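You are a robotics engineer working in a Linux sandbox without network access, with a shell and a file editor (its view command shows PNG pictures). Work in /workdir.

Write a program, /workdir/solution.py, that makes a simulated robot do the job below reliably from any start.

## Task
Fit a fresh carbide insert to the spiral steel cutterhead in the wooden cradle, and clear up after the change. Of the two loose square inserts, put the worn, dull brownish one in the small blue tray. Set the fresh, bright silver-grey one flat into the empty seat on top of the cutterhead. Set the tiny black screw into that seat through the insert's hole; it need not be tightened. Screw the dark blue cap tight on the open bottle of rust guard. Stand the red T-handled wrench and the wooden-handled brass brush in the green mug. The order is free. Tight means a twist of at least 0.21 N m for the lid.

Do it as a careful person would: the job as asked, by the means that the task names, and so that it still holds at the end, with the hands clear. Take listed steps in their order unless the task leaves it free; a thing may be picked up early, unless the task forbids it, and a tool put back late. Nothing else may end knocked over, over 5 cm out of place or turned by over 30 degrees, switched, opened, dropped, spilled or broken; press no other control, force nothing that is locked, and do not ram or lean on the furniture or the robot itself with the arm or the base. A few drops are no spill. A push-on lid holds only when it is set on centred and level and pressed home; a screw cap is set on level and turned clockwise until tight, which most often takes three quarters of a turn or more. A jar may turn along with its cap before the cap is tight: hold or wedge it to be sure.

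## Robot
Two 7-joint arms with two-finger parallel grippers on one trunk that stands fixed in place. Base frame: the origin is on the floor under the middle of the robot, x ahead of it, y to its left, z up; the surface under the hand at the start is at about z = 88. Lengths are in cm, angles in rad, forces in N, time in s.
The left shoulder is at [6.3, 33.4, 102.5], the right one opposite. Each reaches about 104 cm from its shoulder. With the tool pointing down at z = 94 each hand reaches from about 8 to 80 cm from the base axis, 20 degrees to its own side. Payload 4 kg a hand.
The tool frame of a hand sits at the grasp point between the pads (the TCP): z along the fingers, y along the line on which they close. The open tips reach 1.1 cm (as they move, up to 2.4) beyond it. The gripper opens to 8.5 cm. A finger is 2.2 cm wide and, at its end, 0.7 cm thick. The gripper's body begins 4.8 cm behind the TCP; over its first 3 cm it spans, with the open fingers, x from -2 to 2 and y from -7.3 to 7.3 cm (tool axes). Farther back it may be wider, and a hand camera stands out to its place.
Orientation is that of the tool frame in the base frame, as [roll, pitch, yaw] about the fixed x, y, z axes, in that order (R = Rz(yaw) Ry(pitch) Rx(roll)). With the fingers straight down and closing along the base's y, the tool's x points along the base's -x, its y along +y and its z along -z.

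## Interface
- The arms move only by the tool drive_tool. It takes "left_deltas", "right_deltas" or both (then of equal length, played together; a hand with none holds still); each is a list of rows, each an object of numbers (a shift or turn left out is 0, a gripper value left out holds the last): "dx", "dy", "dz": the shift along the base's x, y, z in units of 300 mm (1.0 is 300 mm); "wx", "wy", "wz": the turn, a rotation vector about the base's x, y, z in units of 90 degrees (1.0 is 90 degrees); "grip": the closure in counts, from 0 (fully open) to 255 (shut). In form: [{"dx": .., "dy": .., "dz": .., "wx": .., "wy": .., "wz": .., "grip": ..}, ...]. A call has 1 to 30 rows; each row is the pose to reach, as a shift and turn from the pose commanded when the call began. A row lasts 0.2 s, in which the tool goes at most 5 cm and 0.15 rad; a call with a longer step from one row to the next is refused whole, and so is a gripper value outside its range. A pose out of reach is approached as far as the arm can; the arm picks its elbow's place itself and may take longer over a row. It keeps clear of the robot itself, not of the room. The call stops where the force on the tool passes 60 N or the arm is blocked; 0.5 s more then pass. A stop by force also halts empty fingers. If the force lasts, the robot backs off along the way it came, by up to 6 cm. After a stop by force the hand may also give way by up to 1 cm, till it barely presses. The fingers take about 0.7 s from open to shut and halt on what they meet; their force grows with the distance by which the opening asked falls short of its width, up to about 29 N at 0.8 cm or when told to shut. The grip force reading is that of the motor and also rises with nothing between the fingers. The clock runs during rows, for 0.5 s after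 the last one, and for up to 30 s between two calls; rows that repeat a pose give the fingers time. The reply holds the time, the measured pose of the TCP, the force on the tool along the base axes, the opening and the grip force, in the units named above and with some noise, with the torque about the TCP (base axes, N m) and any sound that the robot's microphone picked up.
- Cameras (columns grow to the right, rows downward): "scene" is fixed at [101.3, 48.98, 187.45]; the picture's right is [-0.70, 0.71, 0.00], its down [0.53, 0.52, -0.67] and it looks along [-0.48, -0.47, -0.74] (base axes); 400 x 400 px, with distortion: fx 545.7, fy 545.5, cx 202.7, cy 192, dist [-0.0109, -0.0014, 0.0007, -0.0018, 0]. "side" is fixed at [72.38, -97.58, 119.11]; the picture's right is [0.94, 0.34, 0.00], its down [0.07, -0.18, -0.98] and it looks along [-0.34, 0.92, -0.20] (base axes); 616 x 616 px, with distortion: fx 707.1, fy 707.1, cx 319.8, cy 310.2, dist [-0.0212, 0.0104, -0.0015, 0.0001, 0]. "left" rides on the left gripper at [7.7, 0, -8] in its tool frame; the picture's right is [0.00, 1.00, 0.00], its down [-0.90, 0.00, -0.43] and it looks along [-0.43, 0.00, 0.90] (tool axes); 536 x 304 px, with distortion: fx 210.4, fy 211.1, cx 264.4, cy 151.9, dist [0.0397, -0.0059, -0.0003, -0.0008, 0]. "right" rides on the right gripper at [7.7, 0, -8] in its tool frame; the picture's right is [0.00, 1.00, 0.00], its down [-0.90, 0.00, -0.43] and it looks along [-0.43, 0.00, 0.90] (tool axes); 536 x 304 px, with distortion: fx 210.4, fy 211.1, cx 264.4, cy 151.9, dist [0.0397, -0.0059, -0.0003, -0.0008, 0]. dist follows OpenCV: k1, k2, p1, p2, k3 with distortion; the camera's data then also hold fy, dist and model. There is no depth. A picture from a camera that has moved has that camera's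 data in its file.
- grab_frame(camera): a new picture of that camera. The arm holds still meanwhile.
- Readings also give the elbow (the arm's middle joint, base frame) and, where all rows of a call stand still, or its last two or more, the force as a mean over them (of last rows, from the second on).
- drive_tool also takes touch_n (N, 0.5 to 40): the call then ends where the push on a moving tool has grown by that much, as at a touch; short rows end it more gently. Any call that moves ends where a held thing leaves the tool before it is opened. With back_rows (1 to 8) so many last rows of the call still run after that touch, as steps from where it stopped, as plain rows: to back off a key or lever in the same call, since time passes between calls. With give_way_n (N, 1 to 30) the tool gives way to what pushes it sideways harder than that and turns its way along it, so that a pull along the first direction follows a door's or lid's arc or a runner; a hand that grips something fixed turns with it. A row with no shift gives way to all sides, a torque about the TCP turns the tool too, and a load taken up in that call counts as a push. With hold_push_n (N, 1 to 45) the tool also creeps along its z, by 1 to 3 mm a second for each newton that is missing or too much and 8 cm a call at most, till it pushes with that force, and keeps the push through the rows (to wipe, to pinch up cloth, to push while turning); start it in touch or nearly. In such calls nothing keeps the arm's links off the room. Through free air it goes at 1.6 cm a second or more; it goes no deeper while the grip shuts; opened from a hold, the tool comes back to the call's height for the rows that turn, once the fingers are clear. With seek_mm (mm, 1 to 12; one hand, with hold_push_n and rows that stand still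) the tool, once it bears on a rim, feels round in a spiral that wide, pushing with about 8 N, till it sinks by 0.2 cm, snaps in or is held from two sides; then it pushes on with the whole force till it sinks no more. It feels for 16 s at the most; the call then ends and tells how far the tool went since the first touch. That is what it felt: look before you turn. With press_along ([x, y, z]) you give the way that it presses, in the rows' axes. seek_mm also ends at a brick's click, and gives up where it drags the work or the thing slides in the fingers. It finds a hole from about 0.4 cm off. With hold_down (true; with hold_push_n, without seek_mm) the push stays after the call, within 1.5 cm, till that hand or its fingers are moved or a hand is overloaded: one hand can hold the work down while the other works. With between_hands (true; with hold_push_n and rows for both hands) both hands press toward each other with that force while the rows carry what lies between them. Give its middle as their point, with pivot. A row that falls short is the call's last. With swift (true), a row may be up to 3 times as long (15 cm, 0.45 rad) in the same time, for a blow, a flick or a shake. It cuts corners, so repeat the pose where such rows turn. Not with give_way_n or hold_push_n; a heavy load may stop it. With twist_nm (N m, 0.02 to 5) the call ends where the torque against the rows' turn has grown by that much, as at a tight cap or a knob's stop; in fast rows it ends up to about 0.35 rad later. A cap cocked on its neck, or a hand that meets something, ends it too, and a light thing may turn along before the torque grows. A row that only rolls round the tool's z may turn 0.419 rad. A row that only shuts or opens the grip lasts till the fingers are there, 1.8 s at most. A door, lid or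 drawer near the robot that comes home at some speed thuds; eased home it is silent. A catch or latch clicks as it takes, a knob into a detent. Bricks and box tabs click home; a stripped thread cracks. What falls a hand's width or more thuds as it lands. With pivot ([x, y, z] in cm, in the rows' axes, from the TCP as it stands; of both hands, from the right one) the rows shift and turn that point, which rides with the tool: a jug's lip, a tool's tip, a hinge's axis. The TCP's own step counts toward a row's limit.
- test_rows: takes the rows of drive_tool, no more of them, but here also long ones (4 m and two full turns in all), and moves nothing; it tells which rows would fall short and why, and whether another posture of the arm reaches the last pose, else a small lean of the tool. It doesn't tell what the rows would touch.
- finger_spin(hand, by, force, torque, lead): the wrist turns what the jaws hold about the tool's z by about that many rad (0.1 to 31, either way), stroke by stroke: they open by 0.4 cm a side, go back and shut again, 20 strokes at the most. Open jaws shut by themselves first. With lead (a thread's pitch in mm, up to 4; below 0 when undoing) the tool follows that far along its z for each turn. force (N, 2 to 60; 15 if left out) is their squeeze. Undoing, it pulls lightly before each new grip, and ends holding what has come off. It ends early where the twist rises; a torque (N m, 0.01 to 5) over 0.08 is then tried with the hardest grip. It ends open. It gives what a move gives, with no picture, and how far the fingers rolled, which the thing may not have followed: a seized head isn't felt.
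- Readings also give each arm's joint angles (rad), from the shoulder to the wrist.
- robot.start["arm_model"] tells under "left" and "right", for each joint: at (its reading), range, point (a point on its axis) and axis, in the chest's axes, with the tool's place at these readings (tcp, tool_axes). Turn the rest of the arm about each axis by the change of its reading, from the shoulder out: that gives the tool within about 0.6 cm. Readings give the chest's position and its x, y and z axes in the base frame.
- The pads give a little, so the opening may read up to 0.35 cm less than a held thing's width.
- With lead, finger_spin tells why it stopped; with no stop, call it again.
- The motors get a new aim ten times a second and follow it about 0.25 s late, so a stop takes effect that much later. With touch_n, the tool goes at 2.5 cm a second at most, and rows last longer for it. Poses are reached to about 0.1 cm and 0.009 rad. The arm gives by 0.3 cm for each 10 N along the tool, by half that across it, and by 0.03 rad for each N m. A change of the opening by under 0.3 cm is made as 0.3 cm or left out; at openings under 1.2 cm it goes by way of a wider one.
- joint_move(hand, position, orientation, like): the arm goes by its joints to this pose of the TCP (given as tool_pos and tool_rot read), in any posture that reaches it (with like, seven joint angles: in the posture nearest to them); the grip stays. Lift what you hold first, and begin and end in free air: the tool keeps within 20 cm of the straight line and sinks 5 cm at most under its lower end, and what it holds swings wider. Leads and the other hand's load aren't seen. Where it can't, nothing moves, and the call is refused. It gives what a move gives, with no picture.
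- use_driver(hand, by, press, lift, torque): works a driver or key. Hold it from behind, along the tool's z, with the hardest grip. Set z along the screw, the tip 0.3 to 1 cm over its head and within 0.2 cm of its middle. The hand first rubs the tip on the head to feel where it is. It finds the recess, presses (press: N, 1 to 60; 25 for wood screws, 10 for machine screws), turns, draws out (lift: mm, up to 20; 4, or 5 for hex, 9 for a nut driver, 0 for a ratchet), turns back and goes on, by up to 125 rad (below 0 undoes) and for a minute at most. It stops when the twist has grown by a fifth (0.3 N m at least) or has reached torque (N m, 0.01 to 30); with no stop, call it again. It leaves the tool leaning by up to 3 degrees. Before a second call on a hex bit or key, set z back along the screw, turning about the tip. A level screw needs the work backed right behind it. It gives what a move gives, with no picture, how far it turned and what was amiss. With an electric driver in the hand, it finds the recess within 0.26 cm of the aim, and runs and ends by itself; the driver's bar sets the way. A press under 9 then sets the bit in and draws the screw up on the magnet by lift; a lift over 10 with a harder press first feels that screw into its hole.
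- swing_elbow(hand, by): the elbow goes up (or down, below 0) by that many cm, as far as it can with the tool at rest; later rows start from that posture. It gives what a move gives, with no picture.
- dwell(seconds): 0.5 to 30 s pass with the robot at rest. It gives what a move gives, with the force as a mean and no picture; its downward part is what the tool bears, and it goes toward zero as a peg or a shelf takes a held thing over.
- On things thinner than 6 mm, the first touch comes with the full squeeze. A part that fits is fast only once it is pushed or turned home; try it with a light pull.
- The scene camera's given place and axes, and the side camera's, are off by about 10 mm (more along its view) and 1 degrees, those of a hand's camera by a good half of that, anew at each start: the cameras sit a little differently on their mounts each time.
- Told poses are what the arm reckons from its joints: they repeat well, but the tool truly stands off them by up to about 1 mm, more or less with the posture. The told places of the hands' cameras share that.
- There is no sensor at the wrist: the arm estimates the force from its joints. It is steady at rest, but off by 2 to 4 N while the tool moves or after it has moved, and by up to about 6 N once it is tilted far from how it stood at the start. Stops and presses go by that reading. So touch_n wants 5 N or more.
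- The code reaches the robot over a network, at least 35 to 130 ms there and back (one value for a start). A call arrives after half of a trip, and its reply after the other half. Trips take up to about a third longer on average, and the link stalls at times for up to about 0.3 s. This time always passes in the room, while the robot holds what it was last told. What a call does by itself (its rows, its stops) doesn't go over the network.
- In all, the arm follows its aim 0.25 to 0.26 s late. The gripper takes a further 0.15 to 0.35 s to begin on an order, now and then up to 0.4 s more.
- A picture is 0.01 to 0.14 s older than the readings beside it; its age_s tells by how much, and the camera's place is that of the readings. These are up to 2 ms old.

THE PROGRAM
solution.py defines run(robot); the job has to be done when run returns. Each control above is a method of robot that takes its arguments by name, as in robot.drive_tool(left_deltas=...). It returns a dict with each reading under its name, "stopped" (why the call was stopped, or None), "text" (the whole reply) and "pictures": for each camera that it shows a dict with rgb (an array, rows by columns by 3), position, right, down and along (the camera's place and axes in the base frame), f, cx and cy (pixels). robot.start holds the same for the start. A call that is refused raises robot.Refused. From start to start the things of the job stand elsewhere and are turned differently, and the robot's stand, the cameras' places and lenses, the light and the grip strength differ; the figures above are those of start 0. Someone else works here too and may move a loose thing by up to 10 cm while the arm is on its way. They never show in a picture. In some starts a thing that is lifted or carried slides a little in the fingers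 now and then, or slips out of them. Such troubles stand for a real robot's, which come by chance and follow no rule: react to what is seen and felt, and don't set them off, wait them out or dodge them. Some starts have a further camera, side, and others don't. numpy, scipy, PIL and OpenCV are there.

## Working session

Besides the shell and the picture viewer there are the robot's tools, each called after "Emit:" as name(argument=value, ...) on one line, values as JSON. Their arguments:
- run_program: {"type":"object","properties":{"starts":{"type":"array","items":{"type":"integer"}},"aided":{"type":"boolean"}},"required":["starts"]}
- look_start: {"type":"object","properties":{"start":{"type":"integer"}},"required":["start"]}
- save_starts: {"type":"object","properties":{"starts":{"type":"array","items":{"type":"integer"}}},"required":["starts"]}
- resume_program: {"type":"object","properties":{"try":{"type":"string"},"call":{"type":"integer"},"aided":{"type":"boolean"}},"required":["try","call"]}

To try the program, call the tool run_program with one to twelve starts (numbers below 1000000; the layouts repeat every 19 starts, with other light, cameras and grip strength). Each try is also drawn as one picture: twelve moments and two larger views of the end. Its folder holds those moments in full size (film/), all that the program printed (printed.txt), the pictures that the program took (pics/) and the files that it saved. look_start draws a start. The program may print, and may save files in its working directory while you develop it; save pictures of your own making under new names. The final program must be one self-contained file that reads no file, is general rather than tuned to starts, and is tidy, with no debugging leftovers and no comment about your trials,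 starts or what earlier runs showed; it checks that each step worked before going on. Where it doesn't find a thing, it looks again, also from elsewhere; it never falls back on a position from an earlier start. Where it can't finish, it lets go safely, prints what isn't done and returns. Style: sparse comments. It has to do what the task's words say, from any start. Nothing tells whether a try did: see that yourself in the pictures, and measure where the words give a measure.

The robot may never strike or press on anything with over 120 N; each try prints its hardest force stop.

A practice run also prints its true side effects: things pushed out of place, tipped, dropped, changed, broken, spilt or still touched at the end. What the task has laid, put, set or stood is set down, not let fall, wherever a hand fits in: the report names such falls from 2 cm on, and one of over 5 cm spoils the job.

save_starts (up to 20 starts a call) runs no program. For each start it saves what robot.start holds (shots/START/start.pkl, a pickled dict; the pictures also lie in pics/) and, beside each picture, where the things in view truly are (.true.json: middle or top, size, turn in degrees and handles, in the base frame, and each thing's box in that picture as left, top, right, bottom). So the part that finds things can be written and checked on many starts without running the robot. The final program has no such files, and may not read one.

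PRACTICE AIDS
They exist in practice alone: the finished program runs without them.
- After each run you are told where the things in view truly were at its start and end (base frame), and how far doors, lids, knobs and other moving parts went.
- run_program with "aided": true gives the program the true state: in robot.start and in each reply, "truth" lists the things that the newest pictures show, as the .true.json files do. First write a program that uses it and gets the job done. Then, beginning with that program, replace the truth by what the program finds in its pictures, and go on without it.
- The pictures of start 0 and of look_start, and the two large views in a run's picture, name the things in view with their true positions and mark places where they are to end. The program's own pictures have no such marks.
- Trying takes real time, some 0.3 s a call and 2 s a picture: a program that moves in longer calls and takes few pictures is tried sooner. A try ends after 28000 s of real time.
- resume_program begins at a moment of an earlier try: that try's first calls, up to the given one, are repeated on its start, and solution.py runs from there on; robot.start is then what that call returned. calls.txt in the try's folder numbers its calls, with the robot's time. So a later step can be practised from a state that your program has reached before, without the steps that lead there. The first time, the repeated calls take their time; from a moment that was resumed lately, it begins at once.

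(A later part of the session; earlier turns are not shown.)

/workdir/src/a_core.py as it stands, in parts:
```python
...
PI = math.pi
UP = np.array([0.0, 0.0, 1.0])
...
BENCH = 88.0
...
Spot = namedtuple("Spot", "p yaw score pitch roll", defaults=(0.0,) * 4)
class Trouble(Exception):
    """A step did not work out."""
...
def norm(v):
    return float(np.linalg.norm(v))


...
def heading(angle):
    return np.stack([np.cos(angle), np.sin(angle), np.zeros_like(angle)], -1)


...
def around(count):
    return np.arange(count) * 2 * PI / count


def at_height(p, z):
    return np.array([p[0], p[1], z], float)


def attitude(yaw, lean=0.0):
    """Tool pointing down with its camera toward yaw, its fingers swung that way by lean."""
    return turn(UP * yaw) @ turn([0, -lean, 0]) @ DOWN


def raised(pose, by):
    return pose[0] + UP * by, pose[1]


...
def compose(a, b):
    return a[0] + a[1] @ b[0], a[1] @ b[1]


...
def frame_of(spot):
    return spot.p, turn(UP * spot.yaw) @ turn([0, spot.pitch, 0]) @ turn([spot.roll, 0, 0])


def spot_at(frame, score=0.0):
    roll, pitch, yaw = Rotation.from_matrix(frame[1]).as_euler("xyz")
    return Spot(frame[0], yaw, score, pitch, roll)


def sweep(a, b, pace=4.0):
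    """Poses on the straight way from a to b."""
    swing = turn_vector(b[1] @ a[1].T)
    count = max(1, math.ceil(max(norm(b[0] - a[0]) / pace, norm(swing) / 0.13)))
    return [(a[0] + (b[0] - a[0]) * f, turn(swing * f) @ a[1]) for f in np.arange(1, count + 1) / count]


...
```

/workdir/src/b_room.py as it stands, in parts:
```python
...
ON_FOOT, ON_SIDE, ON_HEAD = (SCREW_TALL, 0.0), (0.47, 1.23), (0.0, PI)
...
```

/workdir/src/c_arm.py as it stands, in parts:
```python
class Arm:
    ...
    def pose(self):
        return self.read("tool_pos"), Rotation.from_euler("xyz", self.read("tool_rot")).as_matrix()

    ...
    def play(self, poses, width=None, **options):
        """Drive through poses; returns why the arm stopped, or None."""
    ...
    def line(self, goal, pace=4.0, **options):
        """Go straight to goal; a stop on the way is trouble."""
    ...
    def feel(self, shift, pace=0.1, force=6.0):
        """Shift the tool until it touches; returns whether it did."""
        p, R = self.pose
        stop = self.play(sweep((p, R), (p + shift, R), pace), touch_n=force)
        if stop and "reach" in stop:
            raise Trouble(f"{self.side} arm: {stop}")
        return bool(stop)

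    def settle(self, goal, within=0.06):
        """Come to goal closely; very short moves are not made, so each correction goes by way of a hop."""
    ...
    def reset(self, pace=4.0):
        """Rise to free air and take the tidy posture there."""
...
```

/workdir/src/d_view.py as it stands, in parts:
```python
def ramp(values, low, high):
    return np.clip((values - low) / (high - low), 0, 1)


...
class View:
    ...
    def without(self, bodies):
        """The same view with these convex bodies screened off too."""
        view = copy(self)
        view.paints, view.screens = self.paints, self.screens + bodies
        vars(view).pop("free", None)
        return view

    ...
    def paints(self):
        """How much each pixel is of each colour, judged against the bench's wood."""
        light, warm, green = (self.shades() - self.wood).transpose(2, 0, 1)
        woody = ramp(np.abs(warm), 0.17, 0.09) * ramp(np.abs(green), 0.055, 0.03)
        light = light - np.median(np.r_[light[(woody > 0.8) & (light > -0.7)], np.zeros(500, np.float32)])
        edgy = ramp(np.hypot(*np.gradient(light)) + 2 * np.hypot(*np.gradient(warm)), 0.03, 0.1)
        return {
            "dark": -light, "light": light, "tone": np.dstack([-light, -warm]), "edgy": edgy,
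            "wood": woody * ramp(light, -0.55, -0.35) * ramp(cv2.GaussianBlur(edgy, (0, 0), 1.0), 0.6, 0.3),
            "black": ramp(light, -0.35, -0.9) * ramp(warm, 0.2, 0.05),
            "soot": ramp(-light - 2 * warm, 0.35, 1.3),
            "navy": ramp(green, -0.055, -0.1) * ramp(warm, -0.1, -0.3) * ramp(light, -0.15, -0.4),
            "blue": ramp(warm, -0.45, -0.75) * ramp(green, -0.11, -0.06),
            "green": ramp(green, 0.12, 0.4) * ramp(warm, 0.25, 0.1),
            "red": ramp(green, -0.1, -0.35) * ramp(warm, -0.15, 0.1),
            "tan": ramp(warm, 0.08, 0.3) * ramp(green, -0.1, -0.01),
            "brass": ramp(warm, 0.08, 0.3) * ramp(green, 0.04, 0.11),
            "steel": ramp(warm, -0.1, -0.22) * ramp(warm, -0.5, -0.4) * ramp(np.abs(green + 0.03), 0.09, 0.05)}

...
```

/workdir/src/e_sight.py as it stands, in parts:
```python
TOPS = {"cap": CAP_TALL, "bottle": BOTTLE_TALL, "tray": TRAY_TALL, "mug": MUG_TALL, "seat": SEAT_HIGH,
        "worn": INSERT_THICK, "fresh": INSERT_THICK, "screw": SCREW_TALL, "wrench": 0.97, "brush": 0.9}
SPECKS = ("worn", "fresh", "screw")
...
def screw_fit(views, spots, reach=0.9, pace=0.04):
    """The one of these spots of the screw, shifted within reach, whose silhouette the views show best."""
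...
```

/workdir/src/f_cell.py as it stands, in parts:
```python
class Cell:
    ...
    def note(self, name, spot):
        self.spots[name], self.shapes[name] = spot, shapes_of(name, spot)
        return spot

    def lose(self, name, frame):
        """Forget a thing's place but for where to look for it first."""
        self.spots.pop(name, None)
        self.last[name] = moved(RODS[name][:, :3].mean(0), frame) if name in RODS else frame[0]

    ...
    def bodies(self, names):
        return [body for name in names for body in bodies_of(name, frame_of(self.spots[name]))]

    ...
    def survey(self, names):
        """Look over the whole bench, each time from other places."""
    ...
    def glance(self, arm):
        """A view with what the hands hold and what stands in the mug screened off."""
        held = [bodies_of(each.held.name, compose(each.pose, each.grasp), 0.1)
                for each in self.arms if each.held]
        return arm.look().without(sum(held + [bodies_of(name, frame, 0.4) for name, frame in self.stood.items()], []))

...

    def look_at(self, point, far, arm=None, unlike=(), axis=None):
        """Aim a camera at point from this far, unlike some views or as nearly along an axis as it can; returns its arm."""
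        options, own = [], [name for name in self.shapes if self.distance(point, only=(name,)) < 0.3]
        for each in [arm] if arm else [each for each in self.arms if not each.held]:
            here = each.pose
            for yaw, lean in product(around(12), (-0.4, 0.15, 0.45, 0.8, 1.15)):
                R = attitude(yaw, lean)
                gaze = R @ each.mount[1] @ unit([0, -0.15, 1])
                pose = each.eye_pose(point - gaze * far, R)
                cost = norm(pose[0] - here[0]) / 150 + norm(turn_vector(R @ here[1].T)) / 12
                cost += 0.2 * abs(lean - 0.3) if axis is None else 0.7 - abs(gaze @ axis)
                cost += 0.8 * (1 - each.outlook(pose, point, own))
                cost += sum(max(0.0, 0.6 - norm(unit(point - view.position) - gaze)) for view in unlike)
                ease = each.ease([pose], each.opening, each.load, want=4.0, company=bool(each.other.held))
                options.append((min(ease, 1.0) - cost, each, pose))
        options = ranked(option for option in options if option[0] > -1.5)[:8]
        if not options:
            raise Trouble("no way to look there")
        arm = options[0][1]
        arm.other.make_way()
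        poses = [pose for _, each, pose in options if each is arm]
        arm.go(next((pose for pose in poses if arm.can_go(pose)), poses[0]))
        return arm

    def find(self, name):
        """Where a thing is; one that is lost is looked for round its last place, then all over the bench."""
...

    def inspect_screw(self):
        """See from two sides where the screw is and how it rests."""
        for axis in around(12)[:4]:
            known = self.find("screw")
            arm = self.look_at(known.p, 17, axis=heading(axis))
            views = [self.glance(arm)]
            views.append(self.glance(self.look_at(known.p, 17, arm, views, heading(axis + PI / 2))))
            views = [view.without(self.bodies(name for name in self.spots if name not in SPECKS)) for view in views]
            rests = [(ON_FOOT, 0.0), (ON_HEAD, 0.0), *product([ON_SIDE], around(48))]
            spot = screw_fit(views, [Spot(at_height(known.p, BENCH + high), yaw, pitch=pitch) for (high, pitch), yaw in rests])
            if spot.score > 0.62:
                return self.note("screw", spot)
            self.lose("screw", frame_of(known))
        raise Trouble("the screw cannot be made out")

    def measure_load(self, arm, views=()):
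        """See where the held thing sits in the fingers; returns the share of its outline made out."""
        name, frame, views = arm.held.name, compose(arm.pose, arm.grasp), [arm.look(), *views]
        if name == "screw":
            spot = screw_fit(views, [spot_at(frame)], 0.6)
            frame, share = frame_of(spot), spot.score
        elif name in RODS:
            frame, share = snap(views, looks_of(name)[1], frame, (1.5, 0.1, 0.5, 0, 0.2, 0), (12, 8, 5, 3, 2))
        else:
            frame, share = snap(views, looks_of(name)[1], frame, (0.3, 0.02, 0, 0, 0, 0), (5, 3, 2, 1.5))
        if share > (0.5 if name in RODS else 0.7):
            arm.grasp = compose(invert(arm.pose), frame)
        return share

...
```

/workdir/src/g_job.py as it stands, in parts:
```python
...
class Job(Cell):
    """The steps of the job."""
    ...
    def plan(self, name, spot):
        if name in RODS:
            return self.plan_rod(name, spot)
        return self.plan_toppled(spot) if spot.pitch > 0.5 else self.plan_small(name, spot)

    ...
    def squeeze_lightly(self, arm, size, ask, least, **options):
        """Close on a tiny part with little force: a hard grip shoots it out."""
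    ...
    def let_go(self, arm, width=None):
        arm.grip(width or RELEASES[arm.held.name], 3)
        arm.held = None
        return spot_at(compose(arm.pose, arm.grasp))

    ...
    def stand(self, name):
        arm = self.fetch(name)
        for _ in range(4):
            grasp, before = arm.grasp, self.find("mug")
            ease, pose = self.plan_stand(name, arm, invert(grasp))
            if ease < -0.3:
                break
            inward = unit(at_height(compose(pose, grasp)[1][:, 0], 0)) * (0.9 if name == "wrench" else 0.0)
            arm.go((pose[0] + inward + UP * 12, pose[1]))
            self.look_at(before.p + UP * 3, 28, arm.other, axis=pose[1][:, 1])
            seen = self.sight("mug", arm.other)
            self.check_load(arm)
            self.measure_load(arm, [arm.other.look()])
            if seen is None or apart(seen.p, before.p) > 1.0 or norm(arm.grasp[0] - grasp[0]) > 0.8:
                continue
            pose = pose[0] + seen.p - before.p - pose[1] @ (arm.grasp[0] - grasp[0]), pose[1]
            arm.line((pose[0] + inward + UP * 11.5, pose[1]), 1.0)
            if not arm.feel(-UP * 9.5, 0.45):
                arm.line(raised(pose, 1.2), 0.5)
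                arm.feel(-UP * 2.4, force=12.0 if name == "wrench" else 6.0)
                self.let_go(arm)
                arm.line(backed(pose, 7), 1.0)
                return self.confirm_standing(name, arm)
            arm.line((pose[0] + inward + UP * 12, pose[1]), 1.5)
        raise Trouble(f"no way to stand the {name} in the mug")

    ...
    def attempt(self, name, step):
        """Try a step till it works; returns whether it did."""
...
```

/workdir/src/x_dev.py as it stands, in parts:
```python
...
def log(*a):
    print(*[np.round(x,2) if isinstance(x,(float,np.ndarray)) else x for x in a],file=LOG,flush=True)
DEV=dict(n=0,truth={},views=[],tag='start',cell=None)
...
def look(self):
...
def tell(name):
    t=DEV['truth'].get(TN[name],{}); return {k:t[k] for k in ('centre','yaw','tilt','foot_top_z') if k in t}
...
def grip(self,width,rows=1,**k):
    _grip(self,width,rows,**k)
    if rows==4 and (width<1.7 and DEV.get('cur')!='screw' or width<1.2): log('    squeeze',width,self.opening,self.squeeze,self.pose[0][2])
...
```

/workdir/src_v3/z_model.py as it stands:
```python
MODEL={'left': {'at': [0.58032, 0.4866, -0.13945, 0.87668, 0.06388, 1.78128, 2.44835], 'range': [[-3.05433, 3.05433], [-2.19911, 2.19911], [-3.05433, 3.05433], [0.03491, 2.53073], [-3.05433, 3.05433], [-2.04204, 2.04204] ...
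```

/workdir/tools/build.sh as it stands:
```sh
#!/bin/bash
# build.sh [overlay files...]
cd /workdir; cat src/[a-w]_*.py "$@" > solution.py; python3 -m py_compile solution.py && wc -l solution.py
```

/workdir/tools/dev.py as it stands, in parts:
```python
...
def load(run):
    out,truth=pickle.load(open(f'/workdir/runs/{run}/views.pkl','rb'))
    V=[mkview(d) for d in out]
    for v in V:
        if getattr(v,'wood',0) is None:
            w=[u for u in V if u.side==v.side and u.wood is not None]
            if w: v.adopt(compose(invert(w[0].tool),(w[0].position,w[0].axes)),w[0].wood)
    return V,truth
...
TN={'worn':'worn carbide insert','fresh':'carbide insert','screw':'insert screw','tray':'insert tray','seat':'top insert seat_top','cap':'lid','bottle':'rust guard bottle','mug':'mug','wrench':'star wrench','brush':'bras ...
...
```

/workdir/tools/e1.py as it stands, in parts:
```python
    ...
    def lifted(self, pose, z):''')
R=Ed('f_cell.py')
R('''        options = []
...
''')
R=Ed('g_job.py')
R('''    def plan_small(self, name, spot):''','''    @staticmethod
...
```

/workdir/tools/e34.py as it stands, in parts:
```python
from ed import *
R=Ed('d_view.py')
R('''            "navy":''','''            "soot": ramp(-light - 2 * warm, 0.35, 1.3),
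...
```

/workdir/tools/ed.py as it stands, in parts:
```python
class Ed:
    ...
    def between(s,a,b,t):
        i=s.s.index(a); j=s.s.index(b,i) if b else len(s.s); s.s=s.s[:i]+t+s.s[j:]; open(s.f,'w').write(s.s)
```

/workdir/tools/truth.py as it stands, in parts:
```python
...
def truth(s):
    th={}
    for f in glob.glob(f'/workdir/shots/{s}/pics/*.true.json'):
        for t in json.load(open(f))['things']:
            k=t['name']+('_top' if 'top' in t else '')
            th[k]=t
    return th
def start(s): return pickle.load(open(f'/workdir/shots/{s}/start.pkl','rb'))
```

```bash
cd /workdir/tools; cat > e2.py <<'E'
from ed import *
R=Ed('d_view.py')
R('''        return {
            "dark"''','''        redness = self.rgb.astype(np.float32) @ np.float32([1, 0, -0.6])
        ground = cv2.morphologyEx(cv2.GaussianBlur(redness, (0, 0), 1.5), cv2.MORPH_CLOSE, np.ones((31, 31)))
        return {
            "dark"''')
R('ramp(-light - 2 * warm, 0.35, 1.3)','ramp(redness / np.maximum(ground, 5), 0.75, 0.47)')
R=Ed('f_cell.py')
R('unlike=(), axis=None):','unlike=(), ways=()):')
R('''unlike some views or as nearly along an axis as it can;''','''unlike some views or along one of some ways;''')
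R('''cost += 0.2 * abs(lean - 0.3) if axis is None else 0.7 - abs(gaze @ axis)''','''cost += min((0.7 - gaze @ way for way in ways), default=0.2 * abs(lean - 0.3))''')
R.between('    def inspect_screw','    def measure_load','''    def inspect_screw(self):
        """See from three sides where the screw is and how it rests."""
        for first in around(12)[:4]:
            known, arm, views = self.find("screw"), None, []
            for way in heading(first + PI / 2 + around(3)):
                arm = self.look_at(known.p, 17, arm, views, [1.5 * way])
                views.append(self.glance(arm).without(self.bodies(name for name in self.spots if name not in SPECKS)))
            rests = [(ON_FOOT, 0.0), (ON_HEAD, 0.0), *product([ON_SIDE], around(48))]
            spot = screw_fit(views, [Spot(at_height(known.p, BENCH + high), yaw, pitch=pitch) for (high, pitch), yaw in rests])
            if spot.score > 0.72:
                return self.note("screw", spot)
            self.lose("screw", frame_of(known))
        raise Trouble("the screw cannot be made out")

''')
R=Ed('g_job.py')
R('axis=pose[1][:, 1])','ways=(pose[1][:, 1], -pose[1][:, 1]))')
E
python e2.py; cat > t31.py <<'E'
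from dev import *
for run in sorted(os.path.basename(p) for p in glob.glob('/workdir/runs/04[123]_*')+glob.glob('/workdir/runs/031_*')):
    V,T=load(run); A=[];B=[];C=[];N=[]
    for v in V[12:]:
        t=v.truth.get(TN['screw'])
        if v.held=='screw' and v.tag.startswith('measure_load'):
            f=compose(v.tool,v.grasp); s=screw_fit([v],[spot_at(f)],0.6)
            if run[:3]=='031': A.append(round(s.score,2)); continue
            (A if norm(np.array(t['centre'])-f[0])<1.0 else B).append(round(s.score,2))
        elif v.tag=='sight screw' and 'screw' in v.spots:
            k=Spot(*v.spots['screw']); C.append(round(screw_fit([v],[k]).score,2))
            N.append(round(max(screw_fit([v],[k._replace(p=k.p+heading(a)*2.2)]).score for a in around(6)),2))
    f=lambda x:x if len(x)<5 else sorted(x)[:3]+['..',max(x)]
    print(run,'held',f(A),'not',B,'sight',f(C),'none',max(N or [0]))
E
python t31.py
```

```text
031_start38 held [0.91, 0.91] not [] sight [0.9, 0.92] none 0.7
031_start39 held [] not [] sight [] none 0
031_start40 held [0.8, 0.92] not [] sight [0.91, 0.92] none 0.7
031_start41 held [0.9, 0.91] not [] sight [0.91, 0.9] none 0.04
031_start42 held [0.36, 0.5, 0.85, 0.84] not [] sight [0.0, 0.72, 0.72, '..', 0.85] none 0.07
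031_start43 held [0.91, 0.9] not [] sight [0.9, 0.91] none 0.06
041_start20 held [0.9] not [] sight [0.9, 0.9] none 0.09
041_start26 held [] not [] sight [0.0, 0.0, 0.0, '..', 0.87] none 0.42
041_start27 held [0.92, 0.93, 0.93, '..', 0.94] not [] sight [0.91, 0.92, 0.92, '..', 0.94] none 0.49
042_start26 held [0.87, 0.87, 0.91, '..', 0.92] not [] sight [0.85, 0.87, 0.88, '..', 0.92] none 0.13
042_start27 held [0.84, 0.88, 0.91, '..', 0.91] not [0.67, 0.63, 0.56] sight [0.87, 0.88, 0.88, '..', 0.93] none 0.16
042_start42 held [0.89, 0.89, 0.91, '..', 0.92] not [] sight [0.0, 0.87, 0.89, '..', 0.92] none 0.06
043_start1 held [0.91, 0.9, 0.91, 0.91] not [0.57, 0.77, 0.41, 0.77, 0.0, 0.77, 0.45, 0.78] sight [0.79, 0.79, 0.8, '..', 0.93] none 0.36
043_start2 held [0.8] not [] sight [0.91, 0.91] none 0.7
043_start3 held [0.82, 0.89, 0.89, '..', 0.9] not [] sight [0.86, 0.87, 0.89, '..', 0.92] none 0.31
```

```bash
cd /workdir; grep -n -A12 "pitch 3.14" runs/043_start1/log.txt | cut -c1-170; head -c 300 src/z_model.py; python - <<'E'
import pickle
V,T=pickle.load(open('/workdir/runs/043_start1/views.pkl','rb'))
print([(v['index'],v['n']) for v in V[77:83]])
E
```

```text
160:  inspect [28.98 24.33 88.  ] score 0.76 pitch 3.14 yaw 0.0 {'centre': [29.0, 24.3, 88.4], 'yaw': -91.0, 'tilt': 180, 'foot_top_z': [88.0, 88.8]} cpu 0.6
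161-  sight screw v79 score 0.77 at [29.1 24.1] yaw 0 err [ 0.1  -0.21] -0
162-  sight screw v80 score 0.82 at [29.1 24. ] yaw 0 err [ 0.14 -0.29] -0
163-  plan screw right 1.05 True [29.5 23.1 90.4] yaw -68 lean 26 cpu 0.76
164-  load screw v81 share 0.0 [0.3  0.   2.83] pitch 25.78 err [-0.08  0.02 -2.79] tilt 180 open 0.0 30.4
165-  took right #324 t 569.6 [29.79 22.54 93.24] F [-1.7 -1.5  0.5] open 0.0 30.4
166-  TROUBLE in relay_spot no place to hand the screw on
167-   # 327 drive_tool 577.3 ['stopped in row 10 (right hand): touch']
168-  feel True right #327 t 577.3 [29.5  23.18 90.7 ] F [-0.2 -0.3  1.4] open 0.0 29.9
169-== step screw #329 t 581.0
170-  inspect [29.34 24.29 88.47] score 0.79 pitch 1.23 yaw 30.0 {'centre': [29.0, 24.6, 88.4], 'yaw': -88.0, 'tilt': 180, 'foot_top_z': [88.0, 88.8]} cpu 0.58
171-  sight screw v84 score 0.77 at [29.1 24.7] yaw 30 err [0.14 0.09] -0
172-  sight screw v85 score 0.81 at [29.2 24.7] yaw 30 err [0.18 0.09] -0
MODEL={'left': {'at': [0.58032, 0.4866, -0.13945, 0.87668, 0.06388, 1.78128, 2.44835], 'range': [[-3.05433, 3.05433], [-2.19911, 2.19911], [-3.05433, 3.05433], [0.03491, 2.53073], [-3.05433, 3.05433], [-2.04204, 2.04204], [-3.05433, 3.05433]], 'point': [[6.0, 33.0, -12.84], [6.29, 33.45, 0.0], [14.8[(77, 309), (78, 311), (79, 315), (80, 317), (81, 324), (82, 331)]
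```

```bash
cd /workdir; cat > src/z_exp3.py <<'E'
def run(robot):
    robot.start['arm_model']=MODEL
    robot.start['pictures']={s:robot.grab_frame(camera=s)['pictures'][s] for s in('left','right')}
    job=Job(robot); arm=job.arms[0]; DEV['cell']=job; DEV['cur']='x'
    def say(tag):
        arm.look(); t=tell('screw'); print(tag,t['centre'],t['tilt'],arm.opening,arm.squeeze,arm.pose[0][2]); return t
    for lean,high,ask in ((-0.45,0.42,0.0),(-0.45,0.42,0.36),(-0.45,0.3,0.0),(0,0.36,0.0),(0,0.36,0.36),(0,0.15,0.0),(0,0.0,0.9)):
        t=say('--')
        if t['tilt']<150: break
        R=attitude(math.radians(-68),lean); c=at_height(t['centre'],BENCH+high)
        pose=c-R@[0,0,2.39],R
        arm.grip(1.9); arm.line(raised(pose,1.5),1.0); arm.settle(pose)
        if ask>0.8: job.squeeze_lightly(arm,1.0,0.9,0.8)
        elif ask: arm.grip(0.85,4); arm.grip(ask,4)
        else: arm.grip(0.0)
        say(f'{lean} {high} {ask} shut'); p=arm.pose
        arm.play(sweep(p,raised(p,1.5),0.5)); say('lifted')
        arm.play(sweep(arm.pose,p,0.5)+[p]); arm.grip(1.9,3); arm.line(raised(p,2),1.0)
E
tools/build.sh src/x_dev.py src/z_model.py src/z_exp3.py
```

```text
1866 solution.py
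```

Emit:
resume_program(try="043_start1", call=317, aided=true)

```text
start 1: the program ran to its end; ended at 673 s after 99 calls; force stops 0; side effects: insert screw tipped; insert screw was dropped, not set down; picture: runs/044_start1/film.png
truly, at the start (base frame, cm): worn carbide insert middle [28.7, -27.8, 88.1], turned 154.0 degrees; insert tray middle [34.5, -3.0, 88.8], turned 115.0 degrees; carbide insert middle [29.6, -10.8, 88.1], turned 68.0 degrees; top insert seat top [52.9, 12.0, 95.2], turned -108.0 degrees; insert screw middle [28.8, 25.2, 88.4], turned -129.0 degrees; rust guard bottle middle [44.6, -24.7, 96.1], turned -12.0 degrees; star wrench middle [80.0, -13.2, 88.9], turned -78.0 degrees; mug top [38.2, 44.1, 88.7], turned 47.0 degrees; brass brush middle [61.1, 11.9, 88.9], turned -87.0 degrees; helical cutterhead middle [52.9, 13.0, 92.3], turned -90.0 degrees; cutterhead cradle middle [52.9, 12.0, 90.3], turned -90.0 degrees; lid middle [30.0, -20.0, 88.8], turned -90.0 degrees; mug middle [39.4, 45.4, 92.7], turned 47.0 degrees; waterstone middle [52.4, 41.0, 89.8], turned -90.0 degrees; polishing block middle [53.4, -21.0, 89.6], turned -5.0 degrees; bench dog middle [68.4, 17.0, 89.1], turned -10.0 degrees
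truly, at the end (base frame, cm): worn carbide insert middle [28.7, -27.8, 88.1], turned 154.0 degrees; insert tray middle [34.5, -3.0, 88.8], turned 115.0 degrees; carbide insert middle [53.0, 11.9, 95.4], turned 162.0 degrees; top insert seat top [52.9, 12.0, 95.2], turned -108.0 degrees; insert screw middle [28.5, 24.2, 88.4], turned -93.0 degrees; rust guard bottle middle [44.6, -24.7, 96.1], turned -12.0 degrees; star wrench middle [80.0, -13.2, 88.9], turned -78.0 degrees; mug top [38.2, 44.1, 88.7], turned 47.0 degrees; brass brush middle [61.1, 11.9, 88.9], turned -87.0 degrees; mug middle [39.4, 45.4, 92.7], turned 47.0 degrees; helical cutterhead middle [52.9, 13.0, 92.3], turned -90.0 degrees; cutterhead cradle middle [52.9, 12.0, 90.3], turned -90.0 degrees; waterstone middle [52.4, 41.0, 89.8], turned -90.0 degrees; bench chisel middle [60.9, 40.4, 89.1], turned 180.0 degrees; bench dog middle [68.4, 17.0, 89.1], turned -10.0 degrees; pine board middle [41.4, 79.0, 89.4], turned -90.0 degrees
-- [29.0, 24.3, 88.4] 180 1.89 0.1 92.22
-0.45 0.42 0.0 shut [29.0, 24.3, 88.4] 177 0.44 33.5 90.57
lifted [29.0, 24.3, 89.9] 178 0.44 33.4 92.07
-- [28.9, 24.3, 88.4] 180 1.89 0.0 92.62
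-0.45 0.42 0.36 shut [28.9, 24.3, 88.4] 180 0.44 34.2 90.54
lifted [28.9, 24.3, 89.9] 180 0.44 33.6 92.08
-- [28.8, 24.3, 88.4] 180 1.89 0.1 92.57
-0.45 0.3 0.0 shut [28.7, 24.2, 88.4] 180 0.44 33.4 90.51
lifted [28.8, 24.3, 89.8] 180 0.44 34.1 91.94
-- [28.7, 24.2, 88.4] 180 1.89 0.0 92.51
0 0.36 0.0 shut [28.7, 24.2, 88.4] 174 0.44 33.5 90.8
lifted [28.7, 24.2, 89.9] 174 0.44 33.7 92.22
-- [28.6, 24.2, 88.4] 180 1.89 0.0 92.85
0 0.36 0.36 shut [28.6, 24.2, 88.4] 180 0.0 27.8 90.97
lifted [28.5, 24.2, 88.4] 180 0.0 8.8 92.03
-- [28.5, 24.2, 88.4] 180 1.89 0.0 92.97
0 0.15 0.0 shut [28.5, 24.2, 88.4] 180 0.44 34.3 90.63
lifted [28.4, 24.2, 89.9] 180 0.44 34.0 92.13
-- [28.5, 24.2, 88.4] 180 1.89 0.1 92.63
0 0.0 0.9 shut [28.5, 24.2, 88.4] 180 0.8 0.0 90.39
lifted [28.5, 24.2, 88.4] 180 0.8 0.0 91.87
```

```bash
cd /workdir/tools; cat > e3.py <<'E'
from ed import *
R=Ed('g_job.py')
R('attitude(yaw, -0.45), (0, 0, 2.2), 0.42, True)','attitude(yaw, -0.45), (0.15, 0, 2.39), 0.42, True)')
R('''            arm.settle(raised(pose, 0.4 if plan.spot.pitch == ON_SIDE[1] else 0.28))
            if plan.spot.pitch == ON_SIDE[1]:
''','''            arm.settle(raised(pose, 0.4 if plan.toppled else 0.28))
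            if plan.toppled:
''')
R('(0.5, 1.82) if held','(1.25, 1.82) if held')
R('''        arm.feel(-UP * 1.0)
        self.let_go(arm, held.width)''','''        arm.feel(-UP * 1.2)
        self.let_go(arm, held.width)''')
R=Ed('f_cell.py')
R('''        if not (arm.squeeze > 0.6 or self.measure_load(arm) > 0.78 if name in SPECKS else arm.opening > 0.25):''',
'''        felt = arm.opening > 0.25 and (name not in SPECKS or arm.squeeze > 0.6)
        if not (felt or name in SPECKS and arm.opening > 0.86 and self.measure_load(arm) > 0.78):''')
R('options = [(screw_fit(views, [known]), 0.65)]','options = [(screw_fit(views, [known]), 0.72)]')
E
python e3.py; cd ..; cat > src/z_exp3.py <<'E'
def run(robot):
    robot.start['arm_model']=MODEL
    robot.start['pictures']={s:robot.grab_frame(camera=s)['pictures'][s] for s in('left','right')}
    job=Job(robot); DEV['cell']=job; DEV['cur']='screw'
    try:
        job.arms[0].line(raised(job.arms[0].pose,5))
        for arm in job.arms: arm.reset()
        job.survey(TOPS)
        job.attempt('screw',job.seat_screw)
    finally: pickle.dump((DEV['views'],DEV['truth']),open('views.pkl','wb'))
E
tools/build.sh src/x_dev.py src/z_model.py src/z_exp3.py; cat > tools/sl.sh <<'E'
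#!/bin/bash
for d in /workdir/runs/$1*; do echo "## $(basename $d)"; sed -n "/${2:-step screw}/,/${3:-step wrench}/p" $d/log.txt | grep -E "dropped|inspect|plan|TROUBLE|relay|result|load|NONE|Error|^end|confirm" | sed "s/'centre': //; s/'foot_top_z'.*//; s/'//g" | cut -c1-130 ; done
E
chmod +x tools/sl.sh
```

```text
1859 solution.py
```

Emit:
resume_program(try="043_start1", call=317, aided=true)

```text
start 1: the program ran to its end; ended at 870 s after 140 calls; force stops 0; side effects: none; picture: runs/045_start1/film.png
truly, at the start (base frame, cm): worn carbide insert middle [28.7, -27.8, 88.1], turned 154.0 degrees; insert tray middle [34.5, -3.0, 88.8], turned 115.0 degrees; carbide insert middle [29.6, -10.8, 88.1], turned 68.0 degrees; top insert seat top [52.9, 12.0, 95.2], turned -108.0 degrees; insert screw middle [28.8, 25.2, 88.4], turned -129.0 degrees; rust guard bottle middle [44.6, -24.7, 96.1], turned -12.0 degrees; star wrench middle [80.0, -13.2, 88.9], turned -78.0 degrees; mug top [38.2, 44.1, 88.7], turned 47.0 degrees; brass brush middle [61.1, 11.9, 88.9], turned -87.0 degrees; helical cutterhead middle [52.9, 13.0, 92.3], turned -90.0 degrees; cutterhead cradle middle [52.9, 12.0, 90.3], turned -90.0 degrees; lid middle [30.0, -20.0, 88.8], turned -90.0 degrees; mug middle [39.4, 45.4, 92.7], turned 47.0 degrees; waterstone middle [52.4, 41.0, 89.8], turned -90.0 degrees; polishing block middle [53.4, -21.0, 89.6], turned -5.0 degrees; bench dog middle [68.4, 17.0, 89.1], turned -10.0 degrees
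truly, at the end (base frame, cm): worn carbide insert middle [28.7, -27.8, 88.1], turned 154.0 degrees; insert tray middle [34.5, -3.0, 88.8], turned 115.0 degrees; carbide insert middle [53.0, 12.0, 95.4], turned 162.0 degrees; top insert seat top [53.0, 12.0, 95.2], turned -108.0 degrees; insert screw middle [53.0, 12.0, 95.5], turned 178.0 degrees; rust guard bottle middle [44.6, -24.7, 96.1], turned -12.0 degrees; star wrench middle [80.0, -13.2, 88.9], turned -78.0 degrees; mug top [38.2, 44.1, 88.7], turned 47.0 degrees; brass brush middle [61.1, 11.9, 88.9], turned -87.0 degrees; helical cutterhead middle [53.0, 13.0, 92.3], turned -90.0 degrees; cutterhead cradle middle [52.9, 12.0, 90.3], turned -90.0 degrees; bench dog middle [68.4, 17.0, 89.1], turned -10.0 degrees; bench dog middle [69.2, 0.9, 89.1], turned 5.0 degrees; waterstone middle [52.4, 41.0, 89.8], turned -90.0 degrees; beech blank middle [32.4, -58.0, 90.0], turned -85.0 degrees; wax tin lid middle [45.4, -60.0, 91.6], turned -90.0 degrees
the screw slipped out
```

```bash
cd /workdir; grep "locate screw" runs/045_start1/log.txt | cut -c1-150; tools/sl.sh 045
```

```text
  locate screw 12 score 0.68 at [29.2 24.3] yaw 0 err [ 0.23 -0.04] -0 cpu 1.52
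  locate screw 2 score 0.83 at [29.3 24.4] yaw 0 err [ 0.21 -0.14] 0 cpu 0.42
## 045_start1
  inspect [28.99 24.34 88.  ] score 0.93 pitch 3.14 yaw 0.0 {[29.0, 24.3, 88.4], yaw: -91.0, tilt: 180, 
  plan screw right 1.05 True [29.5 23.2 90.6] yaw -68 lean 26 cpu 0.96
  TROUBLE in take the screw slipped out
  inspect [29.19 24.4  88.  ] score 0.91 pitch 3.14 yaw 0.0 {[29.1, 24.5, 88.4], yaw: -111.0, tilt: 180, 
  plan screw right 1.05 True [29.6 23.4 90.6] yaw -68 lean 26 cpu 0.91
  load screw v24 share 0.9 [0.25 0.11 2.7 ] pitch 25.78 err [ 0.22  0.1  -0.13] tilt 177 open 0.4 34.0
  relay [33.   18.   89.25] 427.5 cpu 1.73
  inspect [32.76 17.8  88.47] score 0.87 pitch 1.23 yaw 67.5 {[32.6, 17.7, 88.3], yaw: -43.0, tilt: 70, 
  plan screw left 0.77 True [33.1 19.1 90.3] yaw -113 lean 50 cpu 0.95
  load screw v30 share 0.86 [-0.7  -0.03  2.15] pitch 20.63 err [-0.01 -0.04 -0.01] tilt 70 open 0.97 1.5
  relay [33.   18.   88.77] 67.5 cpu 1.67
  inspect [33.   18.   88.77] score 0.94 pitch 0.0 yaw 0.0 {[33.0, 17.9, 88.4], yaw: -75.0, tilt: 0, 
  plan screw left 1.38 True [33.  18.  90.4] yaw 0 lean 0 cpu 1.13
  load screw v36 share 0.9 [-0.04  0.    1.94] pitch -0.0 err [-0.04  0.01 -0.02] tilt 0 open 0.97 1.6
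  load screw v38 share 0.91 [-0.04  0.    1.94] pitch -0.0 err [-0.07  0.05  0.04] tilt 0 open 0.97 2.4
  confirm screw v40 share 0.79 off [ 0.05 -0.06] seat off [ 0.05 -0.06] {[53.0, 12.0, 95.5], yaw: 178.0, tilt: 0, 
   result screw {[53.0, 12.0, 95.5], yaw: 178.0, tilt: 0, 
```

```bash
cd /workdir; cp -r src src_v4; tools/build.sh src/x_dev.py
```

```text
1848 solution.py
```

Emit:
run_program(starts=[44,45,46,47,48,49])

```text
start 44: the program ran to its end; ended at 469 s after 208 calls; force stops 0; side effects: none; picture: runs/046_start44/film.png
truly, at the start (base frame, cm): worn carbide insert middle [39.3, -25.0, 88.1], turned -77.0 degrees; insert tray middle [37.5, -1.6, 88.8], turned -176.0 degrees; carbide insert middle [38.4, -9.9, 88.1], turned 54.0 degrees; top insert seat top [52.9, 12.0, 95.2], turned -108.0 degrees; insert screw middle [44.9, 1.2, 88.4], turned -106.0 degrees; rust guard bottle middle [43.2, -18.6, 96.1], turned 169.0 degrees; star wrench middle [68.8, -8.9, 88.9], turned -93.0 degrees; mug top [31.4, 28.2, 88.7], turned -21.0 degrees; brass brush middle [61.1, 11.9, 88.9], turned -87.0 degrees; mug middle [33.1, 27.5, 92.7], turned -21.0 degrees; helical cutterhead middle [52.9, 13.0, 92.3], turned -90.0 degrees; lid middle [30.0, -20.0, 88.8], turned -90.0 degrees; cutterhead cradle middle [52.9, 12.0, 90.3], turned -90.0 degrees; polishing block middle [53.4, -21.0, 89.6], turned -5.0 degrees; walnut panel middle [55.9, -34.0, 88.9], turned -90.0 degrees; waterstone middle [52.4, 41.0, 89.8], turned -90.0 degrees
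truly, at the end (base frame, cm): worn carbide insert middle [37.5, -1.5, 88.5], turned 4.0 degrees; insert tray middle [37.5, -1.6, 88.8], turned -175.0 degrees; carbide insert middle [53.0, 12.0, 95.4], turned -107.0 degrees; top insert seat top [52.9, 12.0, 95.2], turned -108.0 degrees; insert screw middle [52.9, 12.0, 95.5], turned -31.0 degrees; rust guard bottle middle [43.3, -18.6, 96.1], turned 168.0 degrees; star wrench middle [31.2, 29.0, 94.3], turned 106.0 degrees; mug top [31.4, 28.2, 88.7], turned -21.0 degrees; brass brush middle [29.9, 26.6, 98.6], turned 10.0 degrees; beech blank middle [32.4, -58.0, 90.0], turned -85.0 degrees; wax tin lid middle [45.4, -60.0, 91.6], turned -90.0 degrees; wax tin middle [45.4, -60.0, 89.9], turned -90.0 degrees; pine board middle [41.4, 79.0, 89.4], turned -90.0 degrees; sanding block middle [53.4, -50.0, 89.5], turned -5.0 degrees; mug middle [33.1, 27.6, 92.7], turned -21.0 degrees; wooden mallet middle [44.4, -76.0, 91.0], turned 2.0 degrees
all done

start 45: the program ran to its end; ended at 501 s after 223 calls; force stops 0; side effects: none; picture: runs/046_start45/film.png
truly, at the start (base frame, cm): worn carbide insert middle [41.1, -16.0, 88.1], turned 37.0 degrees; insert tray middle [67.3, -18.7, 88.8], turned -171.0 degrees; carbide insert middle [31.8, -25.5, 88.1], turned 105.0 degrees; top insert seat top [52.9, 12.0, 95.2], turned -108.0 degrees; insert screw middle [27.4, 20.0, 88.4], turned -58.0 degrees; rust guard bottle middle [49.2, -7.0, 96.1], turned -75.0 degrees; star wrench middle [64.0, -9.0, 88.9], turned -90.0 degrees; mug top [26.9, 10.0, 88.7], turned -43.0 degrees; brass brush middle [61.1, 11.9, 88.9], turned -87.0 degrees; mug middle [28.2, 8.8, 92.7], turned -43.0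 degrees; lid middle [30.0, -20.0, 88.8], turned -90.0 degrees; polishing block middle [53.4, -21.0, 89.6], turned -5.0 degrees; helical cutterhead middle [52.9, 13.0, 92.3], turned -90.0 degrees; cutterhead cradle middle [52.9, 12.0, 90.3], turned -90.0 degrees; walnut panel middle [55.9, -34.0, 88.9], turned -90.0 degrees; sanding block middle [53.4, -50.0, 89.5], turned -5.0 degrees
truly, at the end (base frame, cm): worn carbide insert middle [67.3, -18.7, 88.5], turned -36.0 degrees; insert tray middle [67.3, -18.7, 88.8], turned -171.0 degrees; carbide insert middle [52.9, 12.0, 95.4], turned -108.0 degrees; top insert seat top [52.9, 12.0, 95.2], turned -108.0 degrees; rust guard bottle middle [49.0, -6.9, 96.1], turned -75.0 degrees; star wrench middle [27.4, 9.5, 94.3], turned -46.0 degrees; mug top [26.9, 10.0, 88.7], turned -43.0 degrees; brass brush middle [25.7, 11.1, 98.7], turned -26.0 degrees; beech blank middle [32.4, -58.0, 90.0], turned -85.0 degrees; wax tin lid middle [45.4, -60.0, 91.6], turned -90.0 degrees; wax tin middle [45.4, -60.0, 89.9], turned -90.0 degrees; pine board middle [41.4, 79.0, 89.4], turned -90.0 degrees; sanding block middle [53.4, -50.0, 89.5], turned -5.0 degrees; wooden mallet middle [44.4, -76.0, 91.0], turned 2.0 degrees; beeswax puck middle [56.4, -62.0, 89.1], turned -90.0 degrees; waterstone middle [52.4, 41.0, 89.8], turned -90.0 degrees
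all done

start 46: the program ran to its end; ended at 439 s after 209 calls; force stops 0; side effects: none; picture: runs/046_start46/film.png
truly, at the start (base frame, cm): worn carbide insert middle [26.6, -34.0, 88.1], turned 68.0 degrees; insert tray middle [67.3, -27.3, 88.8], turned -40.0 degrees; carbide insert middle [40.8, -31.0, 88.1], turned 167.0 degrees; top insert seat top [47.9, 7.0, 95.2], turned -108.0 degrees; insert screw middle [37.0, -9.1, 88.4], turned 65.0 degrees; rust guard bottle middle [28.9, -11.7, 96.1], turned -124.0 degrees; star wrench middle [77.7, -3.2, 88.9], turned -69.0 degrees; mug top [25.3, 2.0, 88.7], turned 80.0 degrees; brass brush middle [56.1, 6.9, 88.9], turned -87.0 degrees; helical cutterhead middle [47.9, 8.0, 92.3], turned -90.0 degrees; mug middle [25.6, 3.8, 92.7], turned 80.0 degrees; cutterhead cradle middle [47.9, 7.0, 90.3], turned -90.0 degrees; lid middle [25.0, -25.0, 88.8], turned -90.0 degrees; polishing block middle [48.4, -26.0, 89.6], turned -5.0 degrees; bench dog middle [63.4, 11.9, 89.1], turned -10.0 degrees; bench dog middle [64.2, -4.1, 89.1], turned 5.0 degrees
truly, at the end (base frame, cm): worn carbide insert middle [67.4, -27.3, 88.5], turned 5.0 degrees; insert tray middle [67.3, -27.3, 88.8], turned -40.0 degrees; carbide insert middle [47.9, 6.9, 95.4], turned 157.0 degrees; top insert seat top [47.9, 7.0, 95.2], turned -108.0 degrees; rust guard bottle middle [28.9, -11.7, 96.1], turned -124.0 degrees; star wrench middle [25.4, 2.7, 94.3], turned 89.0 degrees; mug top [25.3, 2.0, 88.7], turned 80.0 degrees; brass brush middle [24.4, 0.8, 98.7], turned -39.0 degrees; beech blank middle [27.4, -63.0, 90.0], turned -85.0 degrees; wax tin lid middle [40.4, -65.0, 91.6], turned -90.0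 degrees; wax tin middle [40.4, -65.0, 89.9], turned -90.0 degrees; pine board middle [36.5, 74.0, 89.4], turned -90.0 degrees; sanding block middle [48.4, -55.0, 89.5], turned -5.0 degrees; low-angle block plane middle [53.4, 63.5, 90.6], turned -86.0 degrees; beeswax puck middle [51.4, -67.0, 89.1], turned -90.0 degrees; wooden mallet middle [39.4, -81.0, 91.0], turned 2.0 degrees
all done

start 47: the program ran to its end; ended at 627 s after 308 calls; force stops 0; side effects: none; picture: runs/046_start47/film.png
truly, at the start (base frame, cm): worn carbide insert middle [25.4, -27.8, 88.1], turned 76.0 degrees; insert tray middle [43.6, -7.6, 88.8], turned 96.0 degrees; carbide insert middle [51.4, -9.6, 88.1], turned -1.0 degrees; top insert seat top [52.9, 7.0, 95.2], turned -108.0 degrees; insert screw middle [36.2, -16.3, 88.4], turned -99.0 degrees; rust guard bottle middle [26.1, -34.7, 96.1], turned 32.0 degrees; star wrench middle [70.7, -24.1, 88.9], turned 44.0 degrees; mug top [39.3, 27.3, 88.7], turned 123.0 degrees; brass brush middle [61.1, 6.9, 88.9], turned -87.0 degrees; helical cutterhead middle [52.9, 8.0, 92.3], turned -90.0 degrees; mug middle [38.3, 28.8, 92.7], turned 123.0 degrees; cutterhead cradle middle [52.9, 7.0, 90.3], turned -90.0 degrees; lid middle [30.0, -25.0, 88.8], turned -90.0 degrees; bench dog middle [68.4, 11.9, 89.1], turned -10.0 degrees; waterstone middle [52.4, 36.0, 89.8], turned -90.0 degrees; polishing block middle [53.4, -26.0, 89.6], turned -5.0 degrees
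truly, at the end (base frame, cm): worn carbide insert middle [43.5, -7.7, 88.5], turned 96.0 degrees; insert tray middle [43.6, -7.6, 88.8], turned 96.0 degrees; carbide insert middle [52.9, 6.9, 95.4], turned -18.0 degrees; top insert seat top [52.9, 7.0, 95.2], turned -108.0 degrees; insert screw middle [52.9, 7.0, 95.5], turned -14.0 degrees; rust guard bottle middle [26.1, -34.7, 96.1], turned 32.0 degrees; star wrench middle [38.9, 27.8, 94.3], turned 138.0 degrees; mug top [39.3, 27.3, 88.7], turned 123.0 degrees; brass brush middle [40.3, 25.8, 98.7], turned 5.0 degrees; lid middle [26.1, -34.7, 103.8], turned 1.0 degrees; beech blank middle [32.4, -63.0, 90.0], turned -85.0 degrees; wax tin lid middle [45.4, -65.0, 91.6], turned -90.0 degrees; wax tin middle [45.4, -65.0, 89.9], turned -90.0 degrees; pine board middle [41.5, 74.0, 89.4], turned -90.0 degrees; sanding block middle [53.4, -55.0, 89.5], turned -5.0 degrees; low-angle block plane middle [58.4, 63.5, 90.6], turned -86.0 degrees
left arm: out of reach
the screw is nowhere to be seen
not done: screw

start 48: the program ran to its end; ended at 513 s after 233 calls; force stops 0; side effects: none; picture: runs/046_start48/film.png
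truly, at the start (base frame, cm): worn carbide insert middle [21.6, 8.5, 88.1], turned 53.0 degrees; insert tray middle [36.6, -14.5, 88.8], turned -20.0 degrees; carbide insert middle [25.7, 6.1, 88.1], turned 17.0 degrees; top insert seat top [47.9, 12.0, 95.2], turned -108.0 degrees; insert screw middle [27.6, 14.7, 88.4], turned 175.0 degrees; rust guard bottle middle [25.1, -8.3, 96.1], turned -158.0 degrees; star wrench middle [60.0, -13.4, 88.9], turned 13.0 degrees; mug top [25.4, 41.4, 88.7], turned -8.0 degrees; brass brush middle [56.1, 11.9, 88.9], turned -87.0 degrees; helical cutterhead middle [47.9, 13.0, 92.3], turned -90.0 degrees; lid middle [25.0, -20.0, 88.8], turned -90.0 degrees; polishing block middle [48.4, -21.0, 89.6], turned -5.0 degrees; cutterhead cradle middle [47.9, 12.0, 90.3], turned -90.0 degrees; mug middle [27.2, 41.1, 92.7], turned -8.0 degrees; walnut panel middle [50.9, -34.0, 88.9], turned -90.0 degrees; waterstone middle [47.4, 41.0, 89.8], turned -90.0 degrees
truly, at the end (base frame, cm): worn carbide insert middle [36.6, -14.4, 88.5], turned -110.0 degrees; insert tray middle [36.5, -14.5, 88.8], turned -20.0 degrees; carbide insert middle [48.0, 12.0, 95.4], turned -108.0 degrees; top insert seat top [47.9, 12.0, 95.2], turned -108.0 degrees; insert screw middle [47.9, 12.0, 95.5], turned 87.0 degrees; rust guard bottle middle [25.1, -8.4, 96.1], turned -156.0 degrees; star wrench middle [24.9, 41.8, 94.3], turned 150.0 degrees; mug top [25.4, 41.4, 88.7], turned -8.0 degrees; brass brush middle [26.1, 39.9, 98.7], turned -179.0 degrees; wax tin lid middle [40.4, -60.0, 91.6], turned -90.0 degrees; beech blank middle [27.4, -58.0, 90.0], turned -85.0 degrees; mug middle [27.2, 41.1, 92.7], turned -8.0 degrees; wax tin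 middle [40.4, -60.0, 89.9], turned -90.0 degrees; sanding block middle [48.4, -50.0, 89.5], turned -5.0 degrees; beeswax puck middle [51.4, -62.0, 89.1], turned -90.0 degrees; pine board middle [36.5, 79.0, 89.4], turned -90.0 degrees
the brush slipped out
all done

start 49: the program ran to its end; ended at 437 s after 203 calls; force stops 0; side effects: none; picture: runs/046_start49/film.png
truly, at the start (base frame, cm): worn carbide insert middle [39.8, -5.7, 88.1], turned -79.0 degrees; insert tray middle [59.5, -6.9, 88.8], turned 148.0 degrees; carbide insert middle [41.0, -9.5, 88.1], turned 176.0 degrees; top insert seat top [47.9, 17.0, 95.2], turned -108.0 degrees; insert screw middle [48.4, -4.0, 88.4], turned 1.0 degrees; rust guard bottle middle [27.4, -37.8, 96.1], turned -112.0 degrees; star wrench middle [76.7, -12.3, 88.9], turned -73.0 degrees; mug top [32.2, 33.7, 88.7], turned -110.0 degrees; brass brush middle [56.1, 16.9, 88.9], turned -87.0 degrees; polishing block middle [48.4, -16.0, 89.6], turned -5.0 degrees; walnut panel middle [50.9, -29.0, 88.9], turned -90.0 degrees; helical cutterhead middle [47.9, 18.0, 92.3], turned -90.0 degrees; lid middle [25.0, -15.0, 88.8], turned -90.0 degrees; cutterhead cradle middle [47.9, 17.0, 90.3], turned -90.0 degrees; mug middle [31.6, 32.0, 92.7], turned -110.0 degrees; sanding block middle [48.4, -45.0, 89.5], turned -5.0 degrees
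truly, at the end (base frame, cm): worn carbide insert middle [59.5, -7.0, 88.5], turned -167.0 degrees; insert tray middle [59.5, -6.9, 88.8], turned 148.0 degrees; carbide insert middle [47.9, 17.0, 95.4], turned 162.0 degrees; top insert seat top [47.9, 17.0, 95.2], turned -108.0 degrees; insert screw middle [47.9, 17.0, 95.5], turned -66.0 degrees; rust guard bottle middle [27.4, -37.8, 96.1], turned -112.0 degrees; star wrench middle [31.6, 33.4, 94.5], turned -165.0 degrees; mug top [32.2, 33.7, 88.7], turned -110.0 degrees; brass brush middle [33.9, 34.3, 98.7], turned 145.0 degrees; lid middle [27.4, -37.8, 103.8], turned -45.0 degrees; wax tin lid middle [40.4, -55.0, 91.6], turned -90.0 degrees; beech blank middle [27.4, -53.0, 90.0], turned -85.0 degrees; wax tin middle [40.4, -55.0, 89.9], turned -90.0 degrees; wooden mallet middle [39.4, -71.0, 91.0], turned 2.0 degrees; waterstone middle [47.4, 46.0, 89.8], turned -90.0 degrees; mug middle [31.6, 32.0, 92.7], turned -110.0 degrees
all done
```

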